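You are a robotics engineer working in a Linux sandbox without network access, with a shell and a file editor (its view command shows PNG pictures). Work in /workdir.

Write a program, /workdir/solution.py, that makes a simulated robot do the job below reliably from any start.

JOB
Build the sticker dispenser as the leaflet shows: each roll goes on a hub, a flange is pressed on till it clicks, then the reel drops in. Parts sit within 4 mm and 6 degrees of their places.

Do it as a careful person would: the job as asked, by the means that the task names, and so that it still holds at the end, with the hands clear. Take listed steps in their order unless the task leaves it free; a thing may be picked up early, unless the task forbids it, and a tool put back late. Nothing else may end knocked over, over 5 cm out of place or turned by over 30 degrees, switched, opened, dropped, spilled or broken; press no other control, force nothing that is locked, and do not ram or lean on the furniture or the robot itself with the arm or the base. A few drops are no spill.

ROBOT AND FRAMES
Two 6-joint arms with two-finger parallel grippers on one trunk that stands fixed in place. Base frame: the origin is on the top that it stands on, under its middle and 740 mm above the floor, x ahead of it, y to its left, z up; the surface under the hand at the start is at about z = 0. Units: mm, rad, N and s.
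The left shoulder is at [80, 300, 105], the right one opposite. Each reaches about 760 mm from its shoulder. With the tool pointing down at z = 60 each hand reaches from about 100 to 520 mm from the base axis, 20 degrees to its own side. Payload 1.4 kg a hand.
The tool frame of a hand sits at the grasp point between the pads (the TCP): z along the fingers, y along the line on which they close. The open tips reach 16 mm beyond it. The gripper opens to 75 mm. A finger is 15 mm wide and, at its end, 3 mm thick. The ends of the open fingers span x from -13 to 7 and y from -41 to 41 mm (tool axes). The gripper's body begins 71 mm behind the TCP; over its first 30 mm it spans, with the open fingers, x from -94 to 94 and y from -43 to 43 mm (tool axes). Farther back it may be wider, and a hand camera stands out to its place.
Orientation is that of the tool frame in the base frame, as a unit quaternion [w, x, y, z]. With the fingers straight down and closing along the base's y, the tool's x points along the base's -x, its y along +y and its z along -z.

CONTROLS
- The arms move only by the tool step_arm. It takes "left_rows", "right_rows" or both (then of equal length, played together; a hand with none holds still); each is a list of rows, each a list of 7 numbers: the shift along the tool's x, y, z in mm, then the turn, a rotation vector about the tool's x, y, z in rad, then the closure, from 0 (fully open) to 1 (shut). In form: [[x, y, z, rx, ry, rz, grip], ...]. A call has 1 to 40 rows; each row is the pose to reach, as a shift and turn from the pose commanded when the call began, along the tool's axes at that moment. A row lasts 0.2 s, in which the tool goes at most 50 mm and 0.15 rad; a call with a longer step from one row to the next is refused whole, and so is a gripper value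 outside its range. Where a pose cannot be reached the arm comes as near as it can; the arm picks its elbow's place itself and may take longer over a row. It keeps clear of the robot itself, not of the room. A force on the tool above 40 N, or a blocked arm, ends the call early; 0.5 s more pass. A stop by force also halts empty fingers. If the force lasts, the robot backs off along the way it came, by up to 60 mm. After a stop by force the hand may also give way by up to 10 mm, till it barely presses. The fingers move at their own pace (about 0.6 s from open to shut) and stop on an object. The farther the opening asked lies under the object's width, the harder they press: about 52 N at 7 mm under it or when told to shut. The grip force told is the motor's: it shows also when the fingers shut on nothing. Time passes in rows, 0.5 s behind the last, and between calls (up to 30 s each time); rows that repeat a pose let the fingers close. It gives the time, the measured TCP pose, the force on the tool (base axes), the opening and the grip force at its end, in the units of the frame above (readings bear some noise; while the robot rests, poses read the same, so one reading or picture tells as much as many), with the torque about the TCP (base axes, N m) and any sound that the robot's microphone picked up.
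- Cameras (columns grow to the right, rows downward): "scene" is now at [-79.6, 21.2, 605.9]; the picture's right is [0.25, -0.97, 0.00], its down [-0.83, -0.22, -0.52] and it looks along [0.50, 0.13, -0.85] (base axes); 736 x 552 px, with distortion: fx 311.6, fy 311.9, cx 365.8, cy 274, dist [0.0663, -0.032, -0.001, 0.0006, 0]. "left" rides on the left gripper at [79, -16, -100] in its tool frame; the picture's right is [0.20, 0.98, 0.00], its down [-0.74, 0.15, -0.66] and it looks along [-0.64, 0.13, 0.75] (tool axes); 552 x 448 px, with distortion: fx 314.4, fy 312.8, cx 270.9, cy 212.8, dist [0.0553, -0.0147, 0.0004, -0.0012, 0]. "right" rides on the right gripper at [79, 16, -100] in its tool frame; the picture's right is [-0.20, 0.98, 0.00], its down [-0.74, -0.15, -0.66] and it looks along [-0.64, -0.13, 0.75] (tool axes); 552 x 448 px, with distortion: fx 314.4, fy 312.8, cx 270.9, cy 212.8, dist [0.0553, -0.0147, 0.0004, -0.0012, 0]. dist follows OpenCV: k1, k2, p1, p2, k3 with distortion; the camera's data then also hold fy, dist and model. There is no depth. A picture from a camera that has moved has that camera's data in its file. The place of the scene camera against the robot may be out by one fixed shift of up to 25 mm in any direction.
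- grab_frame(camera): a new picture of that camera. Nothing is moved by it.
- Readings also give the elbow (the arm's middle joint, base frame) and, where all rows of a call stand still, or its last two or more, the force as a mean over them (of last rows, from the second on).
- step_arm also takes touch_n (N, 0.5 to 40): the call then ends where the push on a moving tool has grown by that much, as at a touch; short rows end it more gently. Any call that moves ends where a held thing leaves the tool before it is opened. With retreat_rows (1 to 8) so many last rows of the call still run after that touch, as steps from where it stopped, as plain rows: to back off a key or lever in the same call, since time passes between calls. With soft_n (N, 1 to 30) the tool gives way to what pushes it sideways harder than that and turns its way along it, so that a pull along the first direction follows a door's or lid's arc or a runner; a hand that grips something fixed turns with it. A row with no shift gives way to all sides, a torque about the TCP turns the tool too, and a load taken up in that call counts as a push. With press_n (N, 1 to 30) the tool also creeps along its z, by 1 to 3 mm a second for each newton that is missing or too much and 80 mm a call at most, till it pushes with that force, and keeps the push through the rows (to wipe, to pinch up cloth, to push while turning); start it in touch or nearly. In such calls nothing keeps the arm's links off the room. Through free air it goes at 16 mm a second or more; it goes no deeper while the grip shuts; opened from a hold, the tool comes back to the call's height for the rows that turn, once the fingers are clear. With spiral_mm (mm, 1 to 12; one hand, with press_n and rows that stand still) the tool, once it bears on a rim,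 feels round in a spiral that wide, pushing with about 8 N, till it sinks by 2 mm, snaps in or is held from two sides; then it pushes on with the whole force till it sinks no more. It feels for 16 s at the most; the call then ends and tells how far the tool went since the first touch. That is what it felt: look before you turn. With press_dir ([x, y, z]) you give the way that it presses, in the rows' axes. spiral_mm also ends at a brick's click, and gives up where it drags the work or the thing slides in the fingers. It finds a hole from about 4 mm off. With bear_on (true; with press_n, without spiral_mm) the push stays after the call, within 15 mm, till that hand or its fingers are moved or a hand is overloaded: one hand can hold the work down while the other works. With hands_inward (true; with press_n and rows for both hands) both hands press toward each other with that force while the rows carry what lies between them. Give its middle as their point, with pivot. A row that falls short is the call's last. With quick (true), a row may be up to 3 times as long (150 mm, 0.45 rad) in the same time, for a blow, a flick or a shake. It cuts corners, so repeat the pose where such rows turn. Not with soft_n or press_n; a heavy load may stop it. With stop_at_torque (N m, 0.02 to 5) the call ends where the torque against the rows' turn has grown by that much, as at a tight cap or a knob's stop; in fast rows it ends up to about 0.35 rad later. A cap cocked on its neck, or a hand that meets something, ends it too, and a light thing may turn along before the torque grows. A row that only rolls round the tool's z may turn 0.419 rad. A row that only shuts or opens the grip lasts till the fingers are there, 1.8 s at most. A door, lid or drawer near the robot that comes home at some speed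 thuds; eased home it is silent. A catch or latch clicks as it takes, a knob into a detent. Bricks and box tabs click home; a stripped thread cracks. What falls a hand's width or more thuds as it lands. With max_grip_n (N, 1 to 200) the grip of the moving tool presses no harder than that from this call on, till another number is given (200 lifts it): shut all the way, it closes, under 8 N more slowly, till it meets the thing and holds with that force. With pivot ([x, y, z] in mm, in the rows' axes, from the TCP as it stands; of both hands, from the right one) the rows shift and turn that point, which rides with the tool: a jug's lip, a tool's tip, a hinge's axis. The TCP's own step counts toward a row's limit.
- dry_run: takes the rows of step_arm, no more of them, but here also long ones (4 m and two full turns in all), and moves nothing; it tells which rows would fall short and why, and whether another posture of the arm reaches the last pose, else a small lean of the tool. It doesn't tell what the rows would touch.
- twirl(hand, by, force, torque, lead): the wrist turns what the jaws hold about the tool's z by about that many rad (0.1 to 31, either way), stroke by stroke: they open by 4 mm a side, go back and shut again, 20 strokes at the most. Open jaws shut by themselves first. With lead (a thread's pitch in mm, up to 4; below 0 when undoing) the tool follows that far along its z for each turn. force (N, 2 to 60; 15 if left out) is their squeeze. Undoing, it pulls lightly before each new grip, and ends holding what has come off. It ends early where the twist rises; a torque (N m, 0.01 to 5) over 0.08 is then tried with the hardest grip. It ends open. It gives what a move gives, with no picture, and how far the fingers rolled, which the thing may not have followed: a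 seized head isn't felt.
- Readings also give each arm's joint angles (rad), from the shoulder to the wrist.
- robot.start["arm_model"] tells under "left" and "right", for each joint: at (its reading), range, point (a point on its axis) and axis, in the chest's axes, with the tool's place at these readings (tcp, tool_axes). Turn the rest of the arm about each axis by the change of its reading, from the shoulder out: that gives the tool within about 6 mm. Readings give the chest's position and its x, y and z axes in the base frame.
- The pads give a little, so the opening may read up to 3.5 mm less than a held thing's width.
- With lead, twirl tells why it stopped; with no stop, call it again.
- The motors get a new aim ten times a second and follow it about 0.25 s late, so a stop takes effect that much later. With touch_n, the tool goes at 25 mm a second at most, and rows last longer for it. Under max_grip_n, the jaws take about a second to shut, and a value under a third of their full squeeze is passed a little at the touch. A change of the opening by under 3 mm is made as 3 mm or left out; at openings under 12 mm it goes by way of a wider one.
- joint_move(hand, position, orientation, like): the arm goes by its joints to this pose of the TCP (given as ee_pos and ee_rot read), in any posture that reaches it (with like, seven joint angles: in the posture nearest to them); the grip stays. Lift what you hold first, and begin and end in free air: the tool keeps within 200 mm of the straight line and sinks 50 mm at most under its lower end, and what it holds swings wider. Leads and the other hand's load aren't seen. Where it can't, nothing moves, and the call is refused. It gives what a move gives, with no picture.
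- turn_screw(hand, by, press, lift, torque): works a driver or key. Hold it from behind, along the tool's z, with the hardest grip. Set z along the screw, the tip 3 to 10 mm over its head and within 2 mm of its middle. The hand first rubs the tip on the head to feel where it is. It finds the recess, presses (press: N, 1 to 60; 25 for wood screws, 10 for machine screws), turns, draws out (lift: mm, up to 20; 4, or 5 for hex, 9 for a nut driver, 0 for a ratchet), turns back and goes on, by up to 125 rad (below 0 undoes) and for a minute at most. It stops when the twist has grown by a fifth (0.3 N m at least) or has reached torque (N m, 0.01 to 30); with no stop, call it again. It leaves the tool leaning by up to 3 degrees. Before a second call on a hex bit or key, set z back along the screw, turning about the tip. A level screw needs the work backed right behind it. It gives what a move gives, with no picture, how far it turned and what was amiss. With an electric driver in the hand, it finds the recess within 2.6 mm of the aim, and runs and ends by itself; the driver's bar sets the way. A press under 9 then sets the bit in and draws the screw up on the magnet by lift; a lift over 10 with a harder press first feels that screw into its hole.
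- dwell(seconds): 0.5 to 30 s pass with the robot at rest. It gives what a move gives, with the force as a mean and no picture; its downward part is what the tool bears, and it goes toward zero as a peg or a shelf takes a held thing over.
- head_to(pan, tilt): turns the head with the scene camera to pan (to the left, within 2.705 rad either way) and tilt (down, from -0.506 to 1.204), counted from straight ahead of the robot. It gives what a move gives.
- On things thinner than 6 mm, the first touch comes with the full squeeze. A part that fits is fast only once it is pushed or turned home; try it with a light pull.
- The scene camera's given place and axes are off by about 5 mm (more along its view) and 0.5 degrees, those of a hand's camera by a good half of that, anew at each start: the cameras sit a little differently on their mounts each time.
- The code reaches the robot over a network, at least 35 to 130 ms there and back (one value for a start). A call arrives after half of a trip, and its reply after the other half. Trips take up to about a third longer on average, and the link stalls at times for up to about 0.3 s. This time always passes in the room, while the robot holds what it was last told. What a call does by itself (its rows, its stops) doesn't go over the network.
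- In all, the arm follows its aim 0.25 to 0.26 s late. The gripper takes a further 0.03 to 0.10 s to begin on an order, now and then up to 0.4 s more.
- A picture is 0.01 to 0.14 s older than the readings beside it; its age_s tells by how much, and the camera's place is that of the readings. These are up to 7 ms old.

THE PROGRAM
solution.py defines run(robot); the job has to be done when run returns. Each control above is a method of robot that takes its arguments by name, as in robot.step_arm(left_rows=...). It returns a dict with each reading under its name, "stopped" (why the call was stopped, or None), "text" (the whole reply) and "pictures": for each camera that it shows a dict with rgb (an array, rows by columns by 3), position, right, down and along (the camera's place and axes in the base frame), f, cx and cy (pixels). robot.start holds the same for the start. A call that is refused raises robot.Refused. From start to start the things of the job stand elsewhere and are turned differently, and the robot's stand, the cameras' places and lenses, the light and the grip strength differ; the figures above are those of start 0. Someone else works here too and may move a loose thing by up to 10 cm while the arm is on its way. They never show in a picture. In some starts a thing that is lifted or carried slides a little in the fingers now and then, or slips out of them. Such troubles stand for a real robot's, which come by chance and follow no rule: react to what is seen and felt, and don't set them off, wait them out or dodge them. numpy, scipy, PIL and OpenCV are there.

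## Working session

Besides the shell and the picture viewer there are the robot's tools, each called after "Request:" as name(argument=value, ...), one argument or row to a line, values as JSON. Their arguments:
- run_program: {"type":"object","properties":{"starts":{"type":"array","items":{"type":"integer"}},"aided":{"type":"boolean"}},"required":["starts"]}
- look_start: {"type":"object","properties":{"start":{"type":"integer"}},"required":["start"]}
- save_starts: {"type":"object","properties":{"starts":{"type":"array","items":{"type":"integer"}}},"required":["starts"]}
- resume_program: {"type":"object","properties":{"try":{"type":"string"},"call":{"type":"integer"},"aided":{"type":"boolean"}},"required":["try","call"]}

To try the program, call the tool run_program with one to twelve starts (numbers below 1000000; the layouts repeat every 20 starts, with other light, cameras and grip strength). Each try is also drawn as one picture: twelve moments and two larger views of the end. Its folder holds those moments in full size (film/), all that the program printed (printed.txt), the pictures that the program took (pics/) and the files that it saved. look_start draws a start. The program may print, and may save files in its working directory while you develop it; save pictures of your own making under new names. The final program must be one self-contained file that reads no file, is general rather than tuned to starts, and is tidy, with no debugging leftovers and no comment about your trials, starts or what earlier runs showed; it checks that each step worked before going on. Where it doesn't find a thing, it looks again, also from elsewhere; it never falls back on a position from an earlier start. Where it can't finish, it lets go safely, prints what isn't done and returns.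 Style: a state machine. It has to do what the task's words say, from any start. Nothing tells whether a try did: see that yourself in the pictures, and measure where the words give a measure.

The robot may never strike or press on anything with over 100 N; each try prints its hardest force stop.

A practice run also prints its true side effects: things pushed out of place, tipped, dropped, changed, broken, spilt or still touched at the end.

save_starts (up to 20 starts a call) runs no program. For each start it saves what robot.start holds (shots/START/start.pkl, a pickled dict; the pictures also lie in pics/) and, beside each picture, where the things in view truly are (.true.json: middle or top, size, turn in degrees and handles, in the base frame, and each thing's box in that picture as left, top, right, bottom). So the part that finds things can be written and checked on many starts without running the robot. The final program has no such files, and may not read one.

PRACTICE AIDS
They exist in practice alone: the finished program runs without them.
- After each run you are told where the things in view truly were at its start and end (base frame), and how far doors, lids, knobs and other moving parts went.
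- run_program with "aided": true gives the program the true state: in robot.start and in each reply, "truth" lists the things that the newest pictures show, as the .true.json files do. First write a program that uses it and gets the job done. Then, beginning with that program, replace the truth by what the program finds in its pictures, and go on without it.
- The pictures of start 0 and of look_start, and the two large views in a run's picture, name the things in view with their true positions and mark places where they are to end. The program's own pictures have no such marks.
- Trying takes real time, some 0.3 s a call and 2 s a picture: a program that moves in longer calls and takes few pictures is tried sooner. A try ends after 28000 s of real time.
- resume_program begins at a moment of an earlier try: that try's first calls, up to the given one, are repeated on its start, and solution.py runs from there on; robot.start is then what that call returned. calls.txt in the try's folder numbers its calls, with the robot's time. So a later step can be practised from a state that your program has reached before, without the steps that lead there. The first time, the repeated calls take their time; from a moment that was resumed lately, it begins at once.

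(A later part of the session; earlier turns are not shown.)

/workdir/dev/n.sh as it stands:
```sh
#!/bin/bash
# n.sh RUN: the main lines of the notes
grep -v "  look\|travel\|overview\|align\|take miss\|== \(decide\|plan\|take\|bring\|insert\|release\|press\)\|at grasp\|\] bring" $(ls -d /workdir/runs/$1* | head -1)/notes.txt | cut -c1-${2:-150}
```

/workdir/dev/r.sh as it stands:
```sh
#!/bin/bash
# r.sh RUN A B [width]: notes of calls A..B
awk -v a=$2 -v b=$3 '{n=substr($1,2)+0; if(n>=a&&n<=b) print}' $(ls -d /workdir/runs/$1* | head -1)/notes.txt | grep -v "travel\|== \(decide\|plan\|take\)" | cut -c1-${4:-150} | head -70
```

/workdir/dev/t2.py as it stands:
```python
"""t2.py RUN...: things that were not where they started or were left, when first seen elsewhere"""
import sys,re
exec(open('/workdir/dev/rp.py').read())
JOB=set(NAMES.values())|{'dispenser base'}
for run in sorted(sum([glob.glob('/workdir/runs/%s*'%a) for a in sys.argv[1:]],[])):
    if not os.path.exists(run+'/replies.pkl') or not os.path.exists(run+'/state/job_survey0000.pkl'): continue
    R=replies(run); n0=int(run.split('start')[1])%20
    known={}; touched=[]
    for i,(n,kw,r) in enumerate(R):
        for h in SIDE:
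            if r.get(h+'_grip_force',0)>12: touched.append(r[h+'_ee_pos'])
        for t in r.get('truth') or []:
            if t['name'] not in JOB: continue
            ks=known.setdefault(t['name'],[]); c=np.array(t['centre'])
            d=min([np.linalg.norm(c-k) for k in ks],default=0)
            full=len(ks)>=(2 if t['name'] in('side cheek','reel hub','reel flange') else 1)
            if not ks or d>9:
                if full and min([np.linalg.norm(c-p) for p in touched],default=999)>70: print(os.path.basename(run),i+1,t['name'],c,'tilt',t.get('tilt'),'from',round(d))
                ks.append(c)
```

Request:
run_program(
  starts=[39,41,42,43,44,45,50,53,56,58,52,54],
  aided=true,
)

```text
start 39: the program ran to its end; ended at 579 s after 360 calls; force stops 0; side effects: none; picture: runs/032_start39/film.png
truly, at the start (base frame, mm): dispenser base middle [389.0, 127.0, 52.0], turned -63.0 degrees; side cheek middle [440.0, 330.0, 49.0], turned 180.0 degrees; reel hub middle [335.0, 315.0, 55.0], turned 90.0 degrees; yellow sticker roll middle [441.0, -280.0, 21.0], turned 169.0 degrees; side cheek middle [440.0, -70.0, 49.0], turned 180.0 degrees; reel hub middle [335.0, -55.0, 55.0], turned 90.0 degrees; red sticker roll middle [443.0, 512.0, 21.0], turned 89.0 degrees; peel bar middle [254.0, 130.0, 23.0], turned -90.0 degrees; reel flange middle [224.0, 392.0, 15.0], turned -52.0 degrees; reel flange middle [124.0, -145.0, 6.0], turned 119.0 degrees; yellow t-shirt middle [329.0, -428.0, 32.0], its own corners (two of the hem, then the upper outer ends) [[325.0, -349.0, 1.0], [333.0, -421.0, 1.0], [231.0, -477.0, 1.0], [406.0, -373.0, 1.0]], the middle of its top edge [307.0, -512.0, 5.0], 20% lying open; green work board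 middle [355.0, 130.0, 12.0], turned -90.0 degrees; sticker dispenser leaflet middle [628.0, 89.0, 133.0], turned -92.0 degrees; duster middle [282.0, 695.0, 20.0], its own corners [[341.0, 718.0, 1.0], [401.0, 663.0, 24.0], [206.0, 648.0, 1.0], [282.0, 795.0, 1.0]], 23% lying open
truly, at the end (base frame, mm): dispenser base middle [389.0, 127.0, 52.0], turned -63.0 degrees; side cheek middle [349.0, 205.0, 55.0], turned -63.0 degrees; reel hub middle [426.0, 94.0, 74.0], turned -153.0 degrees; yellow sticker roll middle [383.0, 177.0, 73.0], turned 27.0 degrees; side cheek middle [429.0, 49.0, 55.0], turned -63.0 degrees; reel hub middle [383.0, 177.0, 74.0], turned -153.0 degrees; red sticker roll middle [426.0, 94.0, 73.0], turned 28.0 degrees; peel bar middle [361.0, 114.0, 49.0], turned -63.0 degrees; reel flange middle [371.0, 202.0, 74.0], turned 27.0 degrees; reel flange middle [439.0, 69.0, 74.0], turned 27.0 degrees; duster middle [282.0, 695.0, 20.0], its own corners [[341.0, 718.0, 1.0], [401.0, 663.0, 24.0], [206.0, 648.0, 1.0], [282.0, 795.0, 1.0]], 23% lying open; yellow t-shirt middle [329.0, -428.0, 32.0], its own corners (two of the hem, then the upper outer ends) [[325.0, -349.0, 1.0], [333.0, -421.0, 1.0], [231.0, -477.0, 1.0], [406.0, -373.0, 1.0]], the middle of its top edge [307.0, -512.0, 5.0], 20% lying open
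The dispenser is built.
calls 360 t 579.3 real 614/792

start 41: the program ran to its end; ended at 608 s after 400 calls; force stops 0; side effects: none; picture: runs/032_start41/film.png
truly, at the start (base frame, mm): dispenser base middle [374.0, 102.0, 52.0], turned 91.0 degrees; side cheek middle [440.0, 330.0, 49.0], turned -180.0 degrees; reel hub middle [389.0, 289.0, 46.0], turned 174.0 degrees; yellow sticker roll middle [406.0, -226.0, 27.0], turned 24.0 degrees; side cheek middle [440.0, -70.0, 49.0], turned 180.0 degrees; reel hub middle [377.0, -88.0, 53.0], turned -8.0 degrees; red sticker roll middle [414.0, 424.0, 30.0], turned -99.0 degrees; peel bar middle [254.0, 130.0, 23.0], turned -90.0 degrees; reel flange middle [269.0, 525.0, 6.0], turned 16.0 degrees; reel flange middle [88.0, -125.0, 6.0], turned 152.0 degrees; yellow t-shirt middle [329.0, -428.0, 32.0], its own corners (two of the hem, then the upper outer ends) [[325.0, -349.0, 1.0], [333.0, -421.0, 1.0], [231.0, -477.0, 1.0], [406.0, -373.0, 1.0]], the middle of its top edge [307.0, -512.0, 5.0], 20% lying open; green work board middle [355.0, 130.0, 12.0], turned -90.0 degrees; sticker dispenser leaflet middle [613.0, 163.0, 133.0], turned -89.0 degrees; duster middle [282.0, 695.0, 20.0], its own corners [[341.0, 718.0, 1.0], [401.0, 663.0, 24.0], [206.0, 648.0, 1.0], [282.0, 795.0, 1.0]], 23% lying open
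truly, at the end (base frame, mm): dispenser base middle [374.0, 102.0, 52.0], turned 91.0 degrees; side cheek middle [373.0, 189.0, 55.0], turned 91.0 degrees; reel hub middle [355.0, 149.0, 74.0], turned 1.0 degrees; yellow sticker roll middle [357.0, 54.0, 73.0], turned 1.0 degrees; side cheek middle [375.0, 15.0, 55.0], turned 91.0 degrees; reel hub middle [357.0, 54.0, 74.0], turned -179.0 degrees; red sticker roll middle [355.0, 149.0, 73.0], turned 1.0 degrees; peel bar middle [404.0, 103.0, 49.0], turned -89.0 degrees; reel flange middle [358.0, 26.0, 74.0], turned 1.0 degrees; reel flange middle [354.0, 177.0, 74.0], turned 1.0 degrees; yellow t-shirt middle [329.0, -428.0, 32.0], its own corners (two of the hem, then the upper outer ends) [[325.0, -349.0, 1.0], [333.0, -421.0, 1.0], [231.0, -477.0, 1.0], [406.0, -373.0, 1.0]], the middle of its top edge [307.0, -512.0, 5.0], 20% lying open
Trouble with the flange on the yellow roll: there is no free way for the right arm.
The dispenser is built.
calls 400 t 608.0 real 688/893

start 42: the program ran to its end; ended at 625 s after 372 calls; force stops 0; side effects: none; picture: runs/032_start42/film.png
truly, at the start (base frame, mm): dispenser base middle [325.0, -220.0, 52.0], turned -90.0 degrees; side cheek middle [390.0, -20.0, 49.0], turned -180.0 degrees; reel hub middle [334.0, -16.0, 53.0], turned -162.0 degrees; yellow sticker roll middle [360.0, -569.0, 28.0], turned -179.0 degrees; side cheek middle [390.0, -420.0, 49.0], turned -180.0 degrees; reel hub middle [299.0, -324.0, 42.0], turned 1.0 degrees; red sticker roll middle [200.0, -65.0, 30.0], turned -117.0 degrees; peel bar middle [204.0, -220.0, 23.0], turned -90.0 degrees; reel flange middle [244.0, 190.0, 6.0], turned -90.0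 degrees; reel flange middle [203.0, -590.0, 6.0], turned -65.0 degrees; green work board middle [305.0, -220.0, 12.0], turned -90.0 degrees; sticker dispenser leaflet middle [558.0, -195.0, 133.0], turned -90.0 degrees; duster middle [232.0, 345.0, 20.0], its own corners [[291.0, 368.0, 1.0], [351.0, 313.0, 24.0], [156.0, 298.0, 1.0], [232.0, 445.0, 1.0]], 23% lying open
truly, at the end (base frame, mm): dispenser base middle [325.0, -220.0, 52.0], turned -90.0 degrees; side cheek middle [325.0, -307.0, 55.0], turned -90.0 degrees; reel hub middle [343.0, -173.0, 74.0], turned 0.0 degrees; yellow sticker roll middle [343.0, -173.0, 73.0], turned -180.0 degrees; side cheek middle [325.0, -133.0, 55.0], turned -90.0 degrees; reel hub middle [342.0, -267.0, 74.0], turned 180.0 degrees; red sticker roll middle [342.0, -267.0, 73.0], turned 0.0 degrees; peel bar middle [295.0, -220.0, 49.0], turned -90.0 degrees; reel flange middle [342.0, -295.0, 74.0], turned 0.0 degrees; reel flange middle [343.0, -145.0, 74.0], turned -180.0 degrees; duster middle [232.0, 345.0, 20.0], its own corners [[291.0, 368.0, 1.0], [351.0, 313.0, 24.0], [156.0, 298.0, 1.0], [232.0, 445.0, 1.0]], 23% lying open; yellow t-shirt middle [279.0, -778.0, 32.0], its own corners (two of the hem, then the upper outer ends) [[275.0, -699.0, 1.0], [283.0, -771.0, 1.0], [181.0, -827.0, 1.0], [356.0, -723.0, 1.0]], the middle of its top edge [257.0, -862.0, 5.0], 20% lying open
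The dispenser is built.
calls 372 t 625.3 real 703/892

start 43: the program ran to its end; ended at 507 s after 323 calls; force stops 0; side effects: none; picture: runs/032_start43/film.png
truly, at the start (base frame, mm): dispenser base middle [390.0, 221.0, 52.0], turned -70.0 degrees; side cheek middle [440.0, 430.0, 49.0], turned 180.0 degrees; reel hub middle [335.0, 415.0, 55.0], turned 90.0 degrees; yellow sticker roll middle [396.0, -105.0, 30.0], turned 165.0 degrees; side cheek middle [440.0, 30.0, 49.0], turned 180.0 degrees; reel hub middle [335.0, 45.0, 55.0], turned 90.0 degrees; red sticker roll middle [453.0, 557.0, 30.0], turned -63.0 degrees; peel bar middle [254.0, 230.0, 23.0], turned -90.0 degrees; reel flange middle [57.0, 481.0, 6.0], turned -171.0 degrees; reel flange middle [133.0, 16.0, 6.0], turned -41.0 degrees; yellow t-shirt middle [329.0, -328.0, 32.0], its own corners (two of the hem, then the upper outer ends) [[325.0, -249.0, 1.0], [333.0, -321.0, 1.0], [231.0, -377.0, 1.0], [406.0, -273.0, 1.0]], the middle of its top edge [307.0, -412.0, 5.0], 20% lying open; duster middle [282.0, 795.0, 20.0], its own corners [[341.0, 818.0, 1.0], [401.0, 763.0, 24.0], [206.0, 748.0, 1.0], [282.0, 895.0, 1.0]], 23% lying open; green work board middle [355.0, 230.0, 12.0], turned -90.0 degrees
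truly, at the end (base frame, mm): dispenser base middle [390.0, 221.0, 52.0], turned -70.0 degrees; side cheek middle [420.0, 139.0, 55.0], turned -70.0 degrees; reel hub middle [390.0, 272.0, 74.0], turned -160.0 degrees; yellow sticker roll middle [390.0, 272.0, 73.0], turned 20.0 degrees; side cheek middle [360.0, 303.0, 55.0], turned -70.0 degrees; reel hub middle [423.0, 182.0, 74.0], turned 20.0 degrees; red sticker roll middle [423.0, 181.0, 73.0], turned -160.0 degrees; peel bar middle [362.0, 211.0, 49.0], turned -70.0 degrees; reel flange middle [381.0, 298.0, 74.0], turned -160.0 degrees; reel flange middle [432.0, 156.0, 74.0], turned -160.0 degrees; duster middle [282.0, 795.0, 20.0], its own corners [[341.0, 818.0, 1.0], [401.0, 763.0, 24.0], [206.0, 748.0, 1.0], [282.0, 895.0, 1.0]], 23% lying open; yellow t-shirt middle [329.0, -328.0, 32.0], its own corners (two of the hem, then the upper outer ends) [[325.0, -249.0, 1.0], [333.0, -321.0, 1.0], [231.0, -377.0, 1.0], [406.0, -273.0, 1.0]], the middle of its top edge [307.0, -412.0, 5.0], 20% lying open
The dispenser is built.
calls 323 t 506.5 real 609/762

start 44: the program ran to its end; ended at 480 s after 285 calls; force stops 0; side effects: none; picture: runs/032_start44/film.png
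truly, at the start (base frame, mm): dispenser base middle [375.0, 230.0, 52.0], turned -90.0 degrees; side cheek middle [440.0, 430.0, 49.0], turned 180.0 degrees; reel hub middle [335.0, 415.0, 55.0], turned 90.0 degrees; yellow sticker roll middle [330.0, -92.0, 30.0], turned -140.0 degrees; side cheek middle [440.0, 30.0, 49.0], turned 180.0 degrees; reel hub middle [335.0, 45.0, 55.0], turned 90.0 degrees; red sticker roll middle [381.0, 530.0, 30.0], turned 117.0 degrees; peel bar middle [254.0, 230.0, 23.0], turned -90.0 degrees; reel flange middle [129.0, 463.0, 6.0], turned -167.0 degrees; reel flange middle [208.0, -41.0, 13.0], turned -117.0 degrees; yellow t-shirt middle [329.0, -328.0, 32.0], its own corners (two of the hem, then the upper outer ends) [[325.0, -249.0, 1.0], [333.0, -321.0, 1.0], [231.0, -377.0, 1.0], [406.0, -273.0, 1.0]], the middle of its top edge [307.0, -412.0, 5.0], 20% lying open; green work board middle [355.0, 230.0, 12.0], turned -90.0 degrees; sticker dispenser leaflet middle [631.0, 241.0, 133.0], turned -91.0 degrees
truly, at the end (base frame, mm): dispenser base middle [375.0, 230.0, 52.0], turned -90.0 degrees; side cheek middle [375.0, 143.0, 55.0], turned -90.0 degrees; reel hub middle [393.0, 277.0, 74.0], turned -180.0 degrees; yellow sticker roll middle [393.0, 278.0, 73.0], turned 0.0 degrees; side cheek middle [375.0, 317.0, 55.0], turned -90.0 degrees; reel hub middle [393.0, 184.0, 74.0], turned 180.0 degrees; red sticker roll middle [393.0, 184.0, 73.0], turned 180.0 degrees; peel bar middle [344.0, 231.0, 49.0], turned -90.0 degrees; reel flange middle [393.0, 156.0, 74.0], turned 180.0 degrees; reel flange middle [393.0, 305.0, 74.0], turned -180.0 degrees; duster middle [282.0, 795.0, 20.0], its own corners [[341.0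, 818.0, 1.0], [401.0, 763.0, 24.0], [206.0, 748.0, 1.0], [282.0, 895.0, 1.0]], 23% lying open; yellow t-shirt middle [329.0, -328.0, 32.0], its own corners (two of the hem, then the upper outer ends) [[325.0, -249.0, 1.0], [333.0, -321.0, 1.0], [231.0, -377.0, 1.0], [406.0, -273.0, 1.0]], the middle of its top edge [307.0, -412.0, 5.0], 20% lying open
The dispenser is built.
calls 285 t 479.6 real 553/719

start 45: the program ran to its end; ended at 519 s after 327 calls; force stops 0; side effects: none; picture: runs/032_start45/film.png
truly, at the start (base frame, mm): dispenser base middle [375.0, 30.0, 52.0], turned -90.0 degrees; side cheek middle [440.0, 230.0, 49.0], turned 180.0 degrees; reel hub middle [335.0, 215.0, 55.0], turned 90.0 degrees; yellow sticker roll middle [507.0, -239.0, 27.0], turned 153.0 degrees; side cheek middle [440.0, -170.0, 49.0], turned 180.0 degrees; reel hub middle [412.0, -141.0, 44.0], turned -82.0 degrees; red sticker roll middle [261.0, 186.0, 30.0], turned -98.0 degrees; peel bar middle [254.0, 30.0, 23.0], turned -90.0 degrees; reel flange middle [263.0, 367.0, 15.0], turned -34.0 degrees; reel flange middle [246.0, -201.0, 15.0], turned -119.0 degrees; yellow t-shirt middle [329.0, -528.0, 32.0], its own corners (two of the hem, then the upper outer ends) [[325.0, -449.0, 1.0], [333.0, -521.0, 1.0], [231.0, -577.0, 1.0], [406.0, -473.0, 1.0]], the middle of its top edge [307.0, -612.0, 5.0], 20% lying open; green work board middle [355.0, 30.0, 12.0], turned -90.0 degrees; sticker dispenser leaflet middle [618.0, 45.0, 133.0], turned -92.0 degrees; duster middle [282.0, 595.0, 20.0], its own corners [[341.0, 618.0, 1.0], [401.0, 563.0, 24.0], [206.0, 548.0, 1.0], [282.0, 695.0, 1.0]], 23% lying open
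truly, at the end (base frame, mm): dispenser base middle [375.0, 30.0, 52.0], turned -90.0 degrees; side cheek middle [375.0, 117.0, 55.0], turned -90.0 degrees; reel hub middle [393.0, 77.0, 74.0], turned 0.0 degrees; yellow sticker roll middle [393.0, 76.0, 73.0], turned 0.0 degrees; side cheek middle [375.0, -57.0, 55.0], turned -90.0 degrees; reel hub middle [393.0, -17.0, 74.0], turned -180.0 degrees; red sticker roll middle [392.0, -18.0, 73.0], turned 0.0 degrees; peel bar middle [344.0, 31.0, 49.0], turned -90.0 degrees; reel flange middle [393.0, 105.0, 74.0], turned -180.0 degrees; reel flange middle [393.0, -45.0, 74.0], turned 0.0 degrees; duster middle [282.0, 595.0, 20.0], its own corners [[341.0, 618.0, 1.0], [401.0, 563.0, 24.0], [206.0, 548.0, 1.0], [282.0, 695.0, 1.0]], 23% lying open; yellow t-shirt middle [329.0, -528.0, 32.0], its own corners (two of the hem, then the upper outer ends) [[325.0, -449.0, 1.0], [333.0, -521.0, 1.0], [231.0, -577.0, 1.0], [406.0, -473.0, 1.0]], the middle of its top edge [307.0, -612.0, 5.0], 20% lying open
Trouble with the yellow roll: the right hand does not get to its place.
The dispenser is built.
calls 327 t 519.3 real 665/832

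start 50: the program ran to its end; ended at 508 s after 312 calls; force stops 0; side effects: none; picture: runs/032_start50/film.png
truly, at the start (base frame, mm): dispenser base middle [346.0, 24.0, 52.0], turned -173.0 degrees; side cheek middle [390.0, 280.0, 49.0], turned 180.0 degrees; reel hub middle [323.0, 253.0, 53.0], turned -2.0 degrees; yellow sticker roll middle [335.0, -232.0, 30.0], turned 155.0 degrees; side cheek middle [390.0, -120.0, 49.0], turned 180.0 degrees; reel hub middle [285.0, -105.0, 55.0], turned 90.0 degrees; red sticker roll middle [390.0, 412.0, 30.0], turned 76.0 degrees; peel bar middle [204.0, 80.0, 23.0], turned -90.0 degrees; reel flange middle [209.0, 306.0, 15.0], turned -88.0 degrees; reel flange middle [117.0, -133.0, 6.0], turned 87.0 degrees; yellow t-shirt middle [279.0, -478.0, 32.0], its own corners (two of the hem, then the upper outer ends) [[275.0, -399.0, 1.0], [283.0, -471.0, 1.0], [181.0, -527.0, 1.0], [356.0, -423.0, 1.0]], the middle of its top edge [257.0, -562.0, 5.0], 20% lying open; green work board middle [305.0, 80.0, 12.0], turned -90.0 degrees; sticker dispenser leaflet middle [576.0, 92.0, 133.0], turned -90.0 degrees; duster middle [232.0, 645.0, 20.0], its own corners [[291.0, 668.0, 1.0], [351.0, 613.0, 24.0], [156.0, 598.0, 1.0], [232.0, 745.0, 1.0]], 23% lying open
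truly, at the end (base frame, mm): dispenser base middle [346.0, 24.0, 52.0], turned -173.0 degrees; side cheek middle [432.0, 35.0, 55.0], turned -173.0 degrees; reel hub middle [301.0, 0.0, 74.0], turned -83.0 degrees; yellow sticker roll middle [394.0, 13.0, 73.0], turned 98.0 degrees; side cheek middle [260.0, 13.0, 55.0], turned -173.0 degrees; reel hub middle [395.0, 12.0, 74.0], turned -82.0 degrees; red sticker roll middle [302.0, 0.0, 73.0], turned -83.0 degrees; peel bar middle [343.0, 54.0, 49.0], turned 7.0 degrees; reel flange middle [274.0, -4.0, 74.0], turned 97.0 degrees; reel flange middle [422.0, 16.0, 74.0], turned -82.0 degrees; duster middle [232.0, 645.0, 20.0], its own corners [[291.0, 668.0, 1.0], [351.0, 613.0, 24.0], [156.0, 598.0, 1.0], [232.0, 745.0, 1.0]], 23% lying open; yellow t-shirt middle [279.0, -478.0, 32.0], its own corners (two of the hem, then the upper outer ends) [[275.0, -399.0, 1.0], [283.0, -471.0, 1.0], [181.0, -527.0, 1.0], [356.0, -423.0, 1.0]], the middle of its top edge [257.0, -562.0, 5.0], 20% lying open
The dispenser is built.
calls 312 t 507.8 real 603/768

start 53: the program ran to its end; ended at 676 s after 445 calls; force stops 0; side effects: none; picture: runs/032_start53/film.png
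truly, at the start (base frame, mm): dispenser base middle [375.0, -270.0, 52.0], turned -90.0 degrees; side cheek middle [440.0, -70.0, 49.0], turned 180.0 degrees; reel hub middle [380.0, -58.0, 53.0], turned -98.0 degrees; yellow sticker roll middle [427.0, -625.0, 27.0], turned -156.0 degrees; side cheek middle [440.0, -470.0, 49.0], turned 180.0 degrees; reel hub middle [380.0, -434.0, 53.0], turned -38.0 degrees; red sticker roll middle [438.0, 121.0, 21.0], turned 7.0 degrees; peel bar middle [254.0, -270.0, 23.0], turned -90.0 degrees; reel flange middle [277.0, 60.0, 15.0], turned 84.0 degrees; reel flange middle [255.0, -454.0, 15.0], turned -73.0 degrees; duster middle [282.0, 295.0, 20.0], its own corners [[341.0, 318.0, 1.0], [401.0, 263.0, 24.0], [206.0, 248.0, 1.0], [282.0, 395.0, 1.0]], 23% lying open; yellow t-shirt middle [329.0, -828.0, 32.0], its own corners (two of the hem, then the upper outer ends) [[325.0, -749.0, 1.0], [333.0, -821.0, 1.0], [231.0, -877.0, 1.0], [406.0, -773.0, 1.0]], the middle of its top edge [307.0, -912.0, 5.0], 20% lying open; green work board middle [355.0, -270.0, 12.0], turned -90.0 degrees
truly, at the end (base frame, mm): dispenser base middle [375.0, -270.0, 52.0], turned -90.0 degrees; side cheek middle [375.0, -357.0, 55.0], turned -90.0 degrees; reel hub middle [394.0, -223.0, 74.0], turned -180.0 degrees; yellow sticker roll middle [393.0, -223.0, 73.0], turned -180.0 degrees; side cheek middle [375.0, -183.0, 55.0], turned -90.0 degrees; reel hub middle [393.0, -317.0, 74.0], turned 0.0 degrees; red sticker roll middle [394.0, -318.0, 73.0], turned 180.0 degrees; peel bar middle [344.0, -270.0, 49.0], turned -90.0 degrees; reel flange middle [394.0, -195.0, 74.0], turned 180.0 degrees; reel flange middle [393.0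, -345.0, 74.0], turned 0.0 degrees; duster middle [282.0, 295.0, 20.0], its own corners [[341.0, 318.0, 1.0], [401.0, 263.0, 24.0], [206.0, 248.0, 1.0], [282.0, 395.0, 1.0]], 23% lying open; yellow t-shirt middle [329.0, -828.0, 32.0], its own corners (two of the hem, then the upper outer ends) [[325.0, -749.0, 1.0], [333.0, -821.0, 1.0], [231.0, -877.0, 1.0], [406.0, -773.0, 1.0]], the middle of its top edge [307.0, -912.0, 5.0], 20% lying open
Trouble with the yellow roll: the yellow has slipped in the fingers.
Trouble with the yellow roll: the yellow has slipped in the fingers.
The dispenser is built.
calls 445 t 676.4 real 766/963

start 56: the program ran to its end; ended at 624 s after 414 calls; force stops 0; side effects: none; picture: runs/032_start56/film.png
truly, at the start (base frame, mm): dispenser base middle [375.0, -220.0, 52.0], turned -90.0 degrees; side cheek middle [440.0, -20.0, 49.0], turned 180.0 degrees; reel hub middle [335.0, -35.0, 55.0], turned 90.0 degrees; yellow sticker roll middle [424.0, -557.0, 30.0], turned 39.0 degrees; side cheek middle [440.0, -420.0, 49.0], turned 180.0 degrees; reel hub middle [359.0, -440.0, 53.0], turned 132.0 degrees; red sticker roll middle [364.0, 137.0, 27.0], turned 80.0 degrees; peel bar middle [254.0, -220.0, 23.0], turned -90.0 degrees; reel flange middle [245.0, 75.0, 15.0], turned -178.0 degrees; reel flange middle [212.0, -423.0, 14.0], turned 11.0 degrees; duster middle [282.0, 345.0, 20.0], its own corners [[341.0, 368.0, 1.0], [401.0, 313.0, 24.0], [206.0, 298.0, 1.0], [282.0, 445.0, 1.0]], 23% lying open; yellow t-shirt middle [329.0, -778.0, 32.0], its own corners (two of the hem, then the upper outer ends) [[325.0, -699.0, 1.0], [333.0, -771.0, 1.0], [231.0, -827.0, 1.0], [406.0, -723.0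, 1.0]], the middle of its top edge [307.0, -862.0, 5.0], 20% lying open; green work board middle [355.0, -220.0, 12.0], turned -90.0 degrees
truly, at the end (base frame, mm): dispenser base middle [375.0, -220.0, 52.0], turned -90.0 degrees; side cheek middle [375.0, -307.0, 55.0], turned -90.0 degrees; reel hub middle [392.0, -174.0, 74.0], turned 0.0 degrees; yellow sticker roll middle [392.0, -173.0, 73.0], turned 0.0 degrees; side cheek middle [375.0, -133.0, 55.0], turned -90.0 degrees; reel hub middle [392.0, -267.0, 74.0], turned 0.0 degrees; red sticker roll middle [393.0, -267.0, 73.0], turned 180.0 degrees; peel bar middle [345.0, -221.0, 49.0], turned -90.0 degrees; reel flange middle [392.0, -295.0, 74.0], turned 0.0 degrees; reel flange middle [392.0, -146.0, 74.0], turned 0.0 degrees; yellow t-shirt middle [329.0, -778.0, 32.0], its own corners (two of the hem, then the upper outer ends) [[325.0, -699.0, 1.0], [333.0, -771.0, 1.0], [231.0, -827.0, 1.0], [406.0, -723.0, 1.0]], the middle of its top edge [307.0, -862.0, 5.0], 20% lying open; duster middle [282.0, 345.0, 20.0], its own corners [[341.0, 368.0, 1.0], [401.0, 313.0, 24.0], [206.0, 298.0, 1.0], [282.0, 445.0, 1.0]], 23% lying open
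Trouble with the yellow reel: the left hand does not get to its place.
The dispenser is built.
calls 414 t 624.5 real 734/908

start 58: the program ran to its end; ended at 489 s after 324 calls; force stops 0; side effects: none; picture: runs/032_start58/film.png
truly, at the start (base frame, mm): dispenser base middle [398.0, 5.0, 52.0], turned -87.0 degrees; side cheek middle [440.0, 230.0, 49.0], turned 180.0 degrees; reel hub middle [385.0, 233.0, 53.0], turned -177.0 degrees; yellow sticker roll middle [468.0, -267.0, 30.0], turned -17.0 degrees; side cheek middle [440.0, -170.0, 49.0], turned 180.0 degrees; reel hub middle [376.0, -184.0, 53.0], turned 53.0 degrees; red sticker roll middle [462.0, 417.0, 21.0], turned 94.0 degrees; peel bar middle [254.0, 30.0, 23.0], turned -90.0 degrees; reel flange middle [234.0, 252.0, 15.0], turned 14.0 degrees; reel flange middle [194.0, -225.0, 11.0], turned 47.0 degrees; yellow t-shirt middle [329.0, -528.0, 32.0], its own corners (two of the hem, then the upper outer ends) [[325.0, -449.0, 1.0], [333.0, -521.0, 1.0], [231.0, -577.0, 1.0], [406.0, -473.0, 1.0]], the middle of its top edge [307.0, -612.0, 5.0], 20% lying open; green work board middle [355.0, 30.0, 12.0], turned -90.0 degrees; duster middle [282.0, 595.0, 20.0], its own corners [[341.0, 618.0, 1.0], [401.0, 563.0, 24.0], [206.0, 548.0, 1.0], [282.0, 695.0, 1.0]], 23% lying open; sticker dispenser leaflet middle [628.0, 19.0, 133.0], turned -89.0 degrees
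truly, at the end (base frame, mm): dispenser base middle [398.0, 5.0, 52.0], turned -87.0 degrees; side cheek middle [394.0, 92.0, 55.0], turned -87.0 degrees; reel hub middle [419.0, -42.0, 74.0], turned 3.0 degrees; yellow sticker roll middle [414.0, 54.0, 73.0], turned -177.0 degrees; side cheek middle [403.0, -82.0, 55.0], turned -87.0 degrees; reel hub middle [414.0, 53.0, 74.0], turned -177.0 degrees; red sticker roll middle [419.0, -43.0, 73.0], turned 3.0 degrees; peel bar middle [368.0, 4.0, 49.0], turned -87.0 degrees; reel flange middle [420.0, -70.0, 74.0], turned -177.0 degrees; reel flange middle [412.0, 81.0, 74.0], turned 3.0 degrees; duster middle [282.0, 595.0, 20.0], its own corners [[341.0, 618.0, 1.0], [401.0, 563.0, 24.0], [206.0, 548.0, 1.0], [282.0, 695.0, 1.0]], 23% lying open; yellow t-shirt middle [329.0, -528.0, 32.0], its own corners (two of the hem, then the upper outer ends) [[325.0, -449.0, 1.0], [333.0, -521.0, 1.0], [231.0, -577.0, 1.0], [406.0, -473.0, 1.0]], the middle of its top edge [307.0, -612.0, 5.0], 20% lying open
The dispenser is built.
calls 324 t 488.9 real 576/743

start 52: the program ran to its end; ended at 757 s after 441 calls; force stops 0; side effects: none; picture: runs/032_start52/film.png
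truly, at the start (base frame, mm): dispenser base middle [311.0, 101.0, 52.0], turned 87.0 degrees; side cheek middle [390.0, 280.0, 49.0], turned 180.0 degrees; reel hub middle [326.0, 290.0, 53.0], turned -80.0 degrees; yellow sticker roll middle [301.0, -217.0, 30.0], turned 54.0 degrees; side cheek middle [390.0, -120.0, 49.0], turned 180.0 degrees; reel hub middle [188.0, -109.0, 27.0], turned -21.0 degrees; red sticker roll middle [296.0, 430.0, 28.0], turned 67.0 degrees; peel bar middle [204.0, 80.0, 23.0], turned -90.0 degrees; reel flange middle [195.0, 363.0, 15.0], turned 173.0 degrees; reel flange middle [166.0, -241.0, 15.0], turned 74.0 degrees; yellow t-shirt middle [279.0, -478.0, 32.0], its own corners (two of the hem, then the upper outer ends) [[275.0, -399.0, 1.0], [283.0, -471.0, 1.0], [181.0, -527.0, 1.0], [356.0, -423.0, 1.0]], the middle of its top edge [257.0, -562.0, 5.0], 20% lying open; green work board middle [305.0, 80.0, 12.0], turned -90.0 degrees; sticker dispenser leaflet middle [566.0, 83.0, 133.0], turned -88.0 degrees; duster middle [232.0, 645.0, 20.0], its own corners [[291.0, 668.0, 1.0], [351.0, 613.0, 24.0], [156.0, 598.0, 1.0], [232.0, 745.0, 1.0]], 23% lying open
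truly, at the end (base frame, mm): dispenser base middle [311.0, 101.0, 52.0], turned 87.0 degrees; side cheek middle [315.0, 188.0, 55.0], turned 87.0 degrees; reel hub middle [296.0, 149.0, 74.0], turned 177.0 degrees; yellow sticker roll middle [291.0, 54.0, 73.0], turned 178.0 degrees; side cheek middle [307.0, 14.0, 55.0], turned 87.0 degrees; reel hub middle [291.0, 54.0, 74.0], turned 178.0 degrees; red sticker roll middle [295.0, 149.0, 73.0], turned 177.0 degrees; peel bar middle [342.0, 99.0, 49.0], turned -93.0 degrees; reel flange middle [290.0, 26.0, 74.0], turned -2.0 degrees; reel flange middle [297.0, 177.0, 74.0], turned -3.0 degrees; duster middle [232.0, 645.0, 20.0], its own corners [[291.0, 668.0, 1.0], [351.0, 613.0, 24.0], [156.0, 598.0, 1.0], [232.0, 745.0, 1.0]], 23% lying open; yellow t-shirt middle [279.0, -478.0, 32.0], its own corners (two of the hem, then the upper outer ends) [[275.0, -399.0, 1.0], [283.0, -471.0, 1.0], [181.0, -527.0, 1.0], [356.0, -423.0, 1.0]], the middle of its top edge [257.0, -562.0, 5.0], 20% lying open
Trouble with the hub for the red roll: no way is found.
Trouble with the flange on the red roll: no way is found.
Trouble with the flange on the red roll: no way is found.
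The dispenser is built.
calls 441 t 756.8 real 821/1041

start 54: the program ran to its end; ended at 648 s after 438 calls; force stops 0; side effects: none; picture: runs/032_start54/film.png
truly, at the start (base frame, mm): dispenser base middle [375.0, 130.0, 52.0], turned -90.0 degrees; side cheek middle [440.0, 330.0, 49.0], turned 180.0 degrees; reel hub middle [375.0, 322.0, 53.0], turned 162.0 degrees; yellow sticker roll middle [510.0, -142.0, 27.0], turned 24.0 degrees; side cheek middle [440.0, -70.0, 49.0], turned 180.0 degrees; reel hub middle [366.0, -57.0, 53.0], turned 37.0 degrees; red sticker roll middle [261.0, 302.0, 30.0], turned -123.0 degrees; peel bar middle [254.0, 130.0, 23.0], turned -90.0 degrees; reel flange middle [229.0, 528.0, 6.0], turned -29.0 degrees; reel flange middle [197.0, -219.0, 11.0], turned 61.0 degrees; yellow t-shirt middle [329.0, -428.0, 32.0], its own corners (two of the hem, then the upper outer ends) [[325.0, -349.0, 1.0], [333.0, -421.0, 1.0], [231.0, -477.0, 1.0], [406.0, -373.0, 1.0]], the middle of its top edge [307.0, -512.0, 5.0], 20% lying open; green work board middle [355.0, 130.0, 12.0], turned -90.0 degrees; sticker dispenser leaflet middle [631.0, 134.0, 133.0], turned -91.0 degrees; duster middle [282.0, 695.0, 20.0], its own corners [[341.0, 718.0, 1.0], [401.0, 663.0, 24.0], [206.0, 648.0, 1.0], [282.0, 795.0, 1.0]], 23% lying open
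truly, at the end (base frame, mm): dispenser base middle [375.0, 130.0, 52.0], turned -90.0 degrees; side cheek middle [375.0, 217.0, 55.0], turned -90.0 degrees; reel hub middle [392.0, 83.0, 74.0], turned 0.0 degrees; yellow sticker roll middle [393.0, 178.0, 73.0], turned 0.0 degrees; side cheek middle [375.0, 43.0, 55.0], turned -90.0 degrees; reel hub middle [393.0, 178.0, 74.0], turned 0.0 degrees; red sticker roll middle [392.0, 84.0, 73.0], turned 0.0 degrees; peel bar middle [344.0, 130.0, 49.0], turned -90.0 degrees; reel flange middle [393.0, 206.0, 74.0], turned -180.0 degrees; reel flange middle [392.0, 55.0, 74.0], turned 0.0 degrees; duster middle [282.0, 695.0, 20.0], its own corners [[341.0, 718.0, 1.0], [401.0, 663.0, 24.0], [206.0, 648.0, 1.0], [282.0, 795.0, 1.0]], 23% lying open; yellow t-shirt middle [329.0, -428.0, 32.0], its own corners (two of the hem, then the upper outer ends) [[325.0, -349.0, 1.0], [333.0, -421.0, 1.0], [231.0, -477.0, 1.0], [406.0, -373.0, 1.0]], the middle of its top edge [307.0, -512.0, 5.0], 20% lying open
Trouble with the yellow reel: a move is out of reach.
The dispenser is built.
calls 438 t 647.5 real 786/979
```

View /workdir/runs/032_start52/film.png

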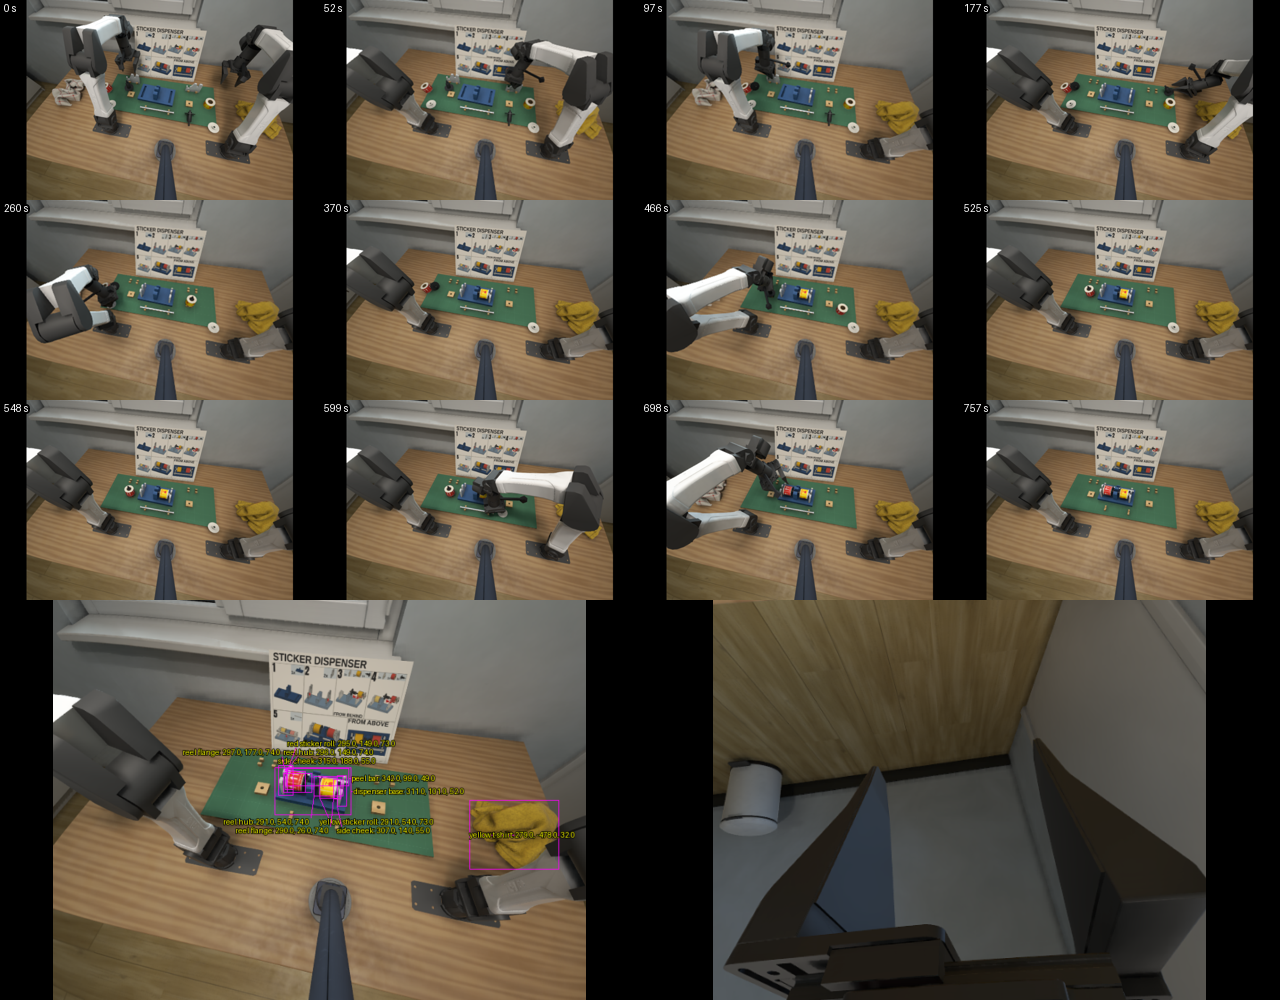

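```bash
cd /workdir; dev/n.sh 032_start52 150 | grep -v "gap\|entered 0\|seated\|press\|verify\|left \|snap"; python3 dev/t2.py 032 2>&1 | tail -20
```

```text
[0 0s] == survey base? cheek? cheek? bar? yellow? red? hub? hub? flange? flange? (0/0)
[17 43s] PLAN cheek 1 | cheek [ 376.6 -120.    48.5] right lean -12 cost 4.18 to [293.  14.  15.] base
[69 124s] workplaces [39.5 76.3 47.9 75.8]
[73 144s] PLAN the hub for the yellow roll | hub [ 174.7 -108.8   27.1] right lean 84 cost 12.81 to [ 376.4 -232.3   12. ] board
[93 176s] PLAN the hub for the yellow roll | hub [ 376.7 -205.7   45.1] right lean -24 cost 4.37 to [ 271.2 -105.2   11. ] board
[116 210s] PLAN the yellow roll | yellow [ 287.1 -217.1   29.8] right lean -12 cost 4.42 to [ 271.1 -105.2   33. ] hub
[171 294s] PLAN the yellow reel | hub [ 270.9 -105.6   55. ] right lean 50 cost 8.92 to [278.8  98.3  73.7] base
[199 344s] entered 1 19.07 of 24 [-1.3 -0.5 -0.1] spot [-0.2 -1.7  0. ] off [-0.9  0.5  0. ]
[208 357s] workplaces [67.4 73.7]
[208 357s] TROUBLE no way is found
[208 357s] == recover (413/570)
[212 370s] workplaces [74.6 73.7]
[311 514s] TROUBLE no way is found
[311 514s] == recover (564/746)
[323 539s] TROUBLE no way is found
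[323 539s] == recover (582/767)
[333 563s] PLAN the flange on the red roll | flange [ 152.7 -242.5   15.2] right lean 8 cost 22.0 to [206.2 -70.3   9. ] board
[408 696s] PLAN the bar | bar [189.9  79.9  23.2] right lean 60 cost 10.72 to [327.3  99.7  48.2] base
[437 743s] == check (813/1030)
[440 748s] == check (818/1037)
[440 748s] == finish (818/1037)
[441 757s] END real 821/1041
032_start45 234 reel flange [ 294. -239.   15.] tilt 0 from 61
032_start52 46 reel hub [344. 386.  28.] tilt 110 from 101
032_start52 48 reel hub [324. 397.  27.] tilt 113 from 23
032_start58 98 yellow sticker roll [ 405. -272.   30.] tilt 0 from 63
```

```bash
cd /workdir; cat src/75_plans.py src/55_seats.py; dev/r.sh 032_start52 205 216 170; dev/r.sh 032_start52 306 336 170
```

```text
# ---------------------------------------------------------------- choosing what to do

class Plan:
    """A leg that takes a part to a seat. Its cost includes that of the way on from there."""

    def __init__(self, leg, part, seat, onward=0.0):
        self.leg, self.arm, self.part, self.seat = leg, leg.arm, part, seat
        self.cost, self.troubles = leg.cost + seat.cost + onward, 0


class Planner:
    """Finds the next leg on the way of some part to some seat."""

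    DETOUR = 20.0

    def __init__(self, room, hands, arms):
        self.room, self.hands, self.arms = room, hands, arms

    def next_leg(self, parts, seats):
        return (self.direct(parts, seats) or self.relayed(parts, seats)
                or self.relayed(parts, seats, twice=True) or self.clearing(parts, seats))

    def direct(self, parts, seats):
        """The cheapest plan that brings one of the parts to one of the seats, or None."""
        best = None
        for part in parts:
            source = self.hands.source(part)
            for seat in seats:
                limit = best.cost - seat.cost if best else np.inf
                leg = best_leg(self.arms, grasps_for(part), source, self.hands.target(part, seat), limit)
                best = Plan(leg, part, seat) if leg else best
        return best

    def relayed(self, parts, seats, twice=False):
        """The first of the legs that lead to one of the seats by way of a rest, or of two rests; or None."""
        best = None
        for part in parts:
            def leg(start, end, spent=0.0):
                return best_leg(self.arms, grasps_for(part), start, end, best.cost - spent if best else np.inf)

            source, targets = self.hands.source(part), [self.hands.target(part, seat) for seat in seats]
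            targets = [target for target in targets if target.is_open(self.arms)]
            stops = rests(self.room, part) if targets and source.is_open(self.arms) else []
            middle = (part.centre + seats[0].T[:3, 3]) / 2
            stops.sort(key=lambda stop: np.linalg.norm(stop.T[:3, 3] - middle))
            if twice:
                targets = [self.hands.target(part, stop) for stop in stops
                           if any(leg(self.hands.source(part, stop.T), target) for target in targets)]
            for k, stop in enumerate(stops):
                if best and k >= 32:
                    break
                first = leg(source, self.hands.target(part, stop), 4)
                onward = first and self.hands.source(part, stop.T)
                for target in targets if first else ():
                    second = leg(onward, target, first.cost + stop.cost)
                    best = Plan(first, part, stop, second.cost) if second else best
        return best

    def clearing(self, parts, seats):
        """A plan that takes a loose part out of the way, or None."""
        spots = np.array([part.centre for part in parts] + [seat.T[:3, 3] for seat in seats])

        def away(point):
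            return np.linalg.norm((spots - point)[:, :2], axis=1).min()

        holders = [seat.holder for seat in seats]
        loose = [body for body in self.room.placed if body.kind != 'base' and body not in holders and away(body.centre) < 190]
        for body in sorted(loose, key=lambda body: away(body.centre)):
            self.room.placed.remove(body)
            others = [part for part in parts if part is not body]
            helps = self.direct(others, seats) or self.relayed(others, seats)
            self.room.placed.append(body)
            stops = [stop for stop in rests(self.room, body) if away(stop.T[:3, 3]) > 130] if helps else []
            plan = self.direct([body], stops[:24])
            if plan:
                return plan
        return None

    def workplace(self, base, colour):
        """The bare hub and the block with which a reel is made most easily."""
        def cost(parts, seat):
            plan = self.direct(parts, [seat])
            return plan.cost if plan else self.DETOUR

        def setting_up(hub, block):
            plan = self.direct([hub], [block]) or self.relayed([hub], [block])
            return plan.cost if plan else 2 * self.DETOUR

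        options, hubs = [], self.room.parts('hub')
        for block in block_seats(self.room.board):
            there = [hub for hub in hubs if block.holds(hub)]
            for hub in [hub for hub in there or hubs if not hub.riders]:
                total, T = 0 if there else setting_up(hub, block), hub.T
                hub.move(block.T)
                total += cost(self.room.parts(colour), roll_seat(hub)) + cost(self.room.parts('flange'), flange_seat(hub))
                hub.riders = [Body(colour, roll_seat(hub).T), Body('flange', flange_seat(hub).T)]
                total += cost([hub], reel_seat(base, colour))
                hub.riders = []
                hub.move(T)
                options.append((total, hub, block))
        note('workplaces', np.array([o[0] for o in options]))  #D
        return min(options, key=lambda option: option[0], default=(0, None, None))[1:]
# ---------------------------------------------------------------- where the parts belong

class Seat:
    """A place for a part: a pose on a holder, which it enters straight from above by depth.

    tip is the point of the part that has to meet the holder's mouth, and play how nearly.
    A seat with a catch clicks when the part is home. fall is how far above the seat it is let go.
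    """

    def __init__(self, holder, relative, depth=0.0, tip=(0, 0, 0), play=2.0, catch=False, cost=0.0):
        self.holder, self.relative, self.depth, self.tip = holder, relative, depth, np.array(tip, float)
        self.play, self.catch, self.cost, self.fall = play, catch, cost, 0.0

    @property
    def T(self):
        return self.holder.T @ self.relative

    def nearest(self, part, T):
        """The seated pose of a part that is nearest to a pose of it."""
        seated = self.T @ symmetries(part.kind)
        seated = seated[np.einsum('nij,ij->n', seated[:, :3, :3], T[:3, :3]).argmax()]
        if part.kind == 'cheek':
            return seated
        return pose(seated[:3, 3], swing(T[:3, 2], seated[:3, 2]) @ T[:3, :3])

    def offset(self, part):
        """By how many mm and degrees a part is off this seat."""
        twist = twist_to(self.nearest(part, part.T), part.T, part.centre)
        return np.linalg.norm(twist[:3]), np.linalg.norm(twist[3:]) / DEG

    def holds(self, part, mm=3.5, degrees=5.5):
        return all(np.array(self.offset(part)) < (mm, degrees))

    def let_go_higher(self, fall):
        seat = copy(self)
        seat.fall, seat.cost = fall, self.cost + 0.3 * fall
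        return seat


def cheek_seats(base):
    return [Seat(base, pose((s * SLOT, 0, SLOT_FLOOR)), depth=PLATE - SLOT_FLOOR, play=0.5) for s in (-1, 1)]


def block_seats(board):
    return [Seat(board, pose((*xy, BLOCK_TOP - 10)), depth=10, play=0.5) for xy in BLOCKS]


def roll_seat(hub):
    return Seat(hub, pose((0, 0, ROLL_SEAT)), depth=HUB_LENGTH - ROLL_SEAT, play=1.2)


def flange_seat(hub):
    return Seat(hub, pose((0, 0, FLANGE_SEAT)), depth=HUB_LENGTH - FLANGE_SEAT, play=0.4, catch=True)


def reel_seat(base, colour):
    s = {'yellow': -1, 'red': 1}[colour]
    return Seat(base, pose((3 * s, 18, 64.8), turn(EY * s * np.pi / 2)), depth=24, tip=(0, 0, 44), play=0.6)


def bar_seat(base):
    return Seat(base, pose((0, -30, 39.5), turn(EY * np.pi / 2)), depth=16, play=1.0)


def seats_for(room, part):
    """The seats on other parts that are ready for a part."""
    bases, hubs = room.parts('base'), room.parts('hub')
    if part.kind in ('yellow', 'red'):
        return [roll_seat(hub) for hub in hubs if not hub.riders]
    if part.kind == 'flange':
        return [flange_seat(hub) for hub in hubs if len(hub.riders) == 1]
    if part.kind == 'hub':
        return [reel_seat(base, part.riders[0].kind) for base in bases if len(part.riders) == 2]
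    if part.kind == 'bar':
        return [bar_seat(base) for base in bases if len(base.riders) >= 2]
    return [seat for base in bases for seat in cheek_seats(base) if part.kind == 'cheek']


def rests(room, part, attitude=None):
    """Where a part can be put down for a while, the safest first: as it stays put, or else in a given attitude."""
    lying = (110.5, 92, 90)[len(part.riders)]
    tilts, headings = {'hub': ((38.2, lying), 8), 'cheek': ((0,), 8), 'bar': ((90,), 4)}.get(part.kind, ((0,), 1))
    attitudes, headings = ([turn(EY * tilt * DEG) for tilt in tilts], headings) if attitude is None else ([attitude], 8)
    seats = []
    for spot, (rank, R), k in product(free_spots(room, part), enumerate(attitudes), range(headings)):
        twin = room.resting(part, turn(EZ * k * 2 * np.pi / headings) @ R, spot)
        seats.append(Seat(room.board, inverse(room.board.T) @ twin.T, cost=2 + rank))
    return seats
[205 354s]   look 68 r [-0.8  0.1 -0.6] [-0.3 -0.1  0.2] bB
[205 354s] == verify (409/560)
[207 357s]   look 69 r [-0.8  1.2 -1.3] [-0.2 -0.1 -0.1] bh hub*[ 0.2 -1.3  0.7]
[207 357s] left hub True False [1.1 0.9] true [-48.   17.5  64.5] err [-0.1 -0.4 -1. ]
[208 357s]   overview 70
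[208 357s] workplaces [67.4 73.7]
[208 357s] TROUBLE no way is found
[208 357s] == recover (413/570)
[211 370s]   overview 71
[212 370s]   overview 72
[212 370s] workplaces [74.6 73.7]
[214 376s]   look 73 l [ 1.9 -0.4  0.8] [-0.3 -0.6  0.1] hr hub*[-1.1  0.4  0.2]
[215 376s]   overview 74
[215 376s] PLAN the hub for the red roll | red [281.4 431.1  27.4] left lean -24 cost 7.55 to [ 241.3 -175.3    9. ] board
[306 509s] press 7 None -0.5 [ 1.9 -0.5  5.1] [-0.4 -1.   0.4] [-0.1  0.1 -0.2]
[307 511s] == release (559/740)
[310 514s]   look 109 l [ 0.5 -0.5  0.8] [-0.2 -0.3  0.1] hr hub[-0.7  0.2 -0. ] red*[ 0.2 -0.6 -0.2]
[310 514s] == verify (563/744)
[310 514s] left red True True [0.2 0.9] true [163.4  34.6  44.5] err [0.1 0.3 0. ]
[311 514s]   overview 110
[311 514s] TROUBLE no way is found
[311 514s] == recover (564/746)
[316 525s]   overview 111
[317 525s]   overview 112
[319 533s]   look 113 l [ 0.2 -0.3 -0.5] [ 0.1 -0.1  0. ] f flange*[-0.  -4.7  0.1]
[320 533s]   overview 114
[322 539s]   look 115 l [ 0.  -0.2  0.3] [-0.  -0.3  0.2] h
[323 539s]   overview 116
[323 539s] TROUBLE no way is found
[323 539s] == recover (582/767)
[326 547s]   overview 117
[327 547s]   overview 118
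[329 556s]   look 119 l [-1.   1.2 -1.2] [0.5 0.3 0.1] f flange*[0.4 4.4 0. ]
[330 556s]   overview 120
[332 563s]   look 121 l [ 0.1 -1.   0.4] [ 0.  -0.4 -0.1] h
[333 563s]   overview 122
[333 563s] PLAN the flange on the red roll | flange [ 152.7 -242.5   15.2] right lean 8 cost 22.0 to [206.2 -70.3   9. ] board
[336 572s]   look 123 r [ 1.5 -0.3  0.6] [ 0.2 -0.6 -0.2] f
[336 572s] take miss 36.0 [-1.9  0.  -1. ] [-0.7  0.7  0.6]
```

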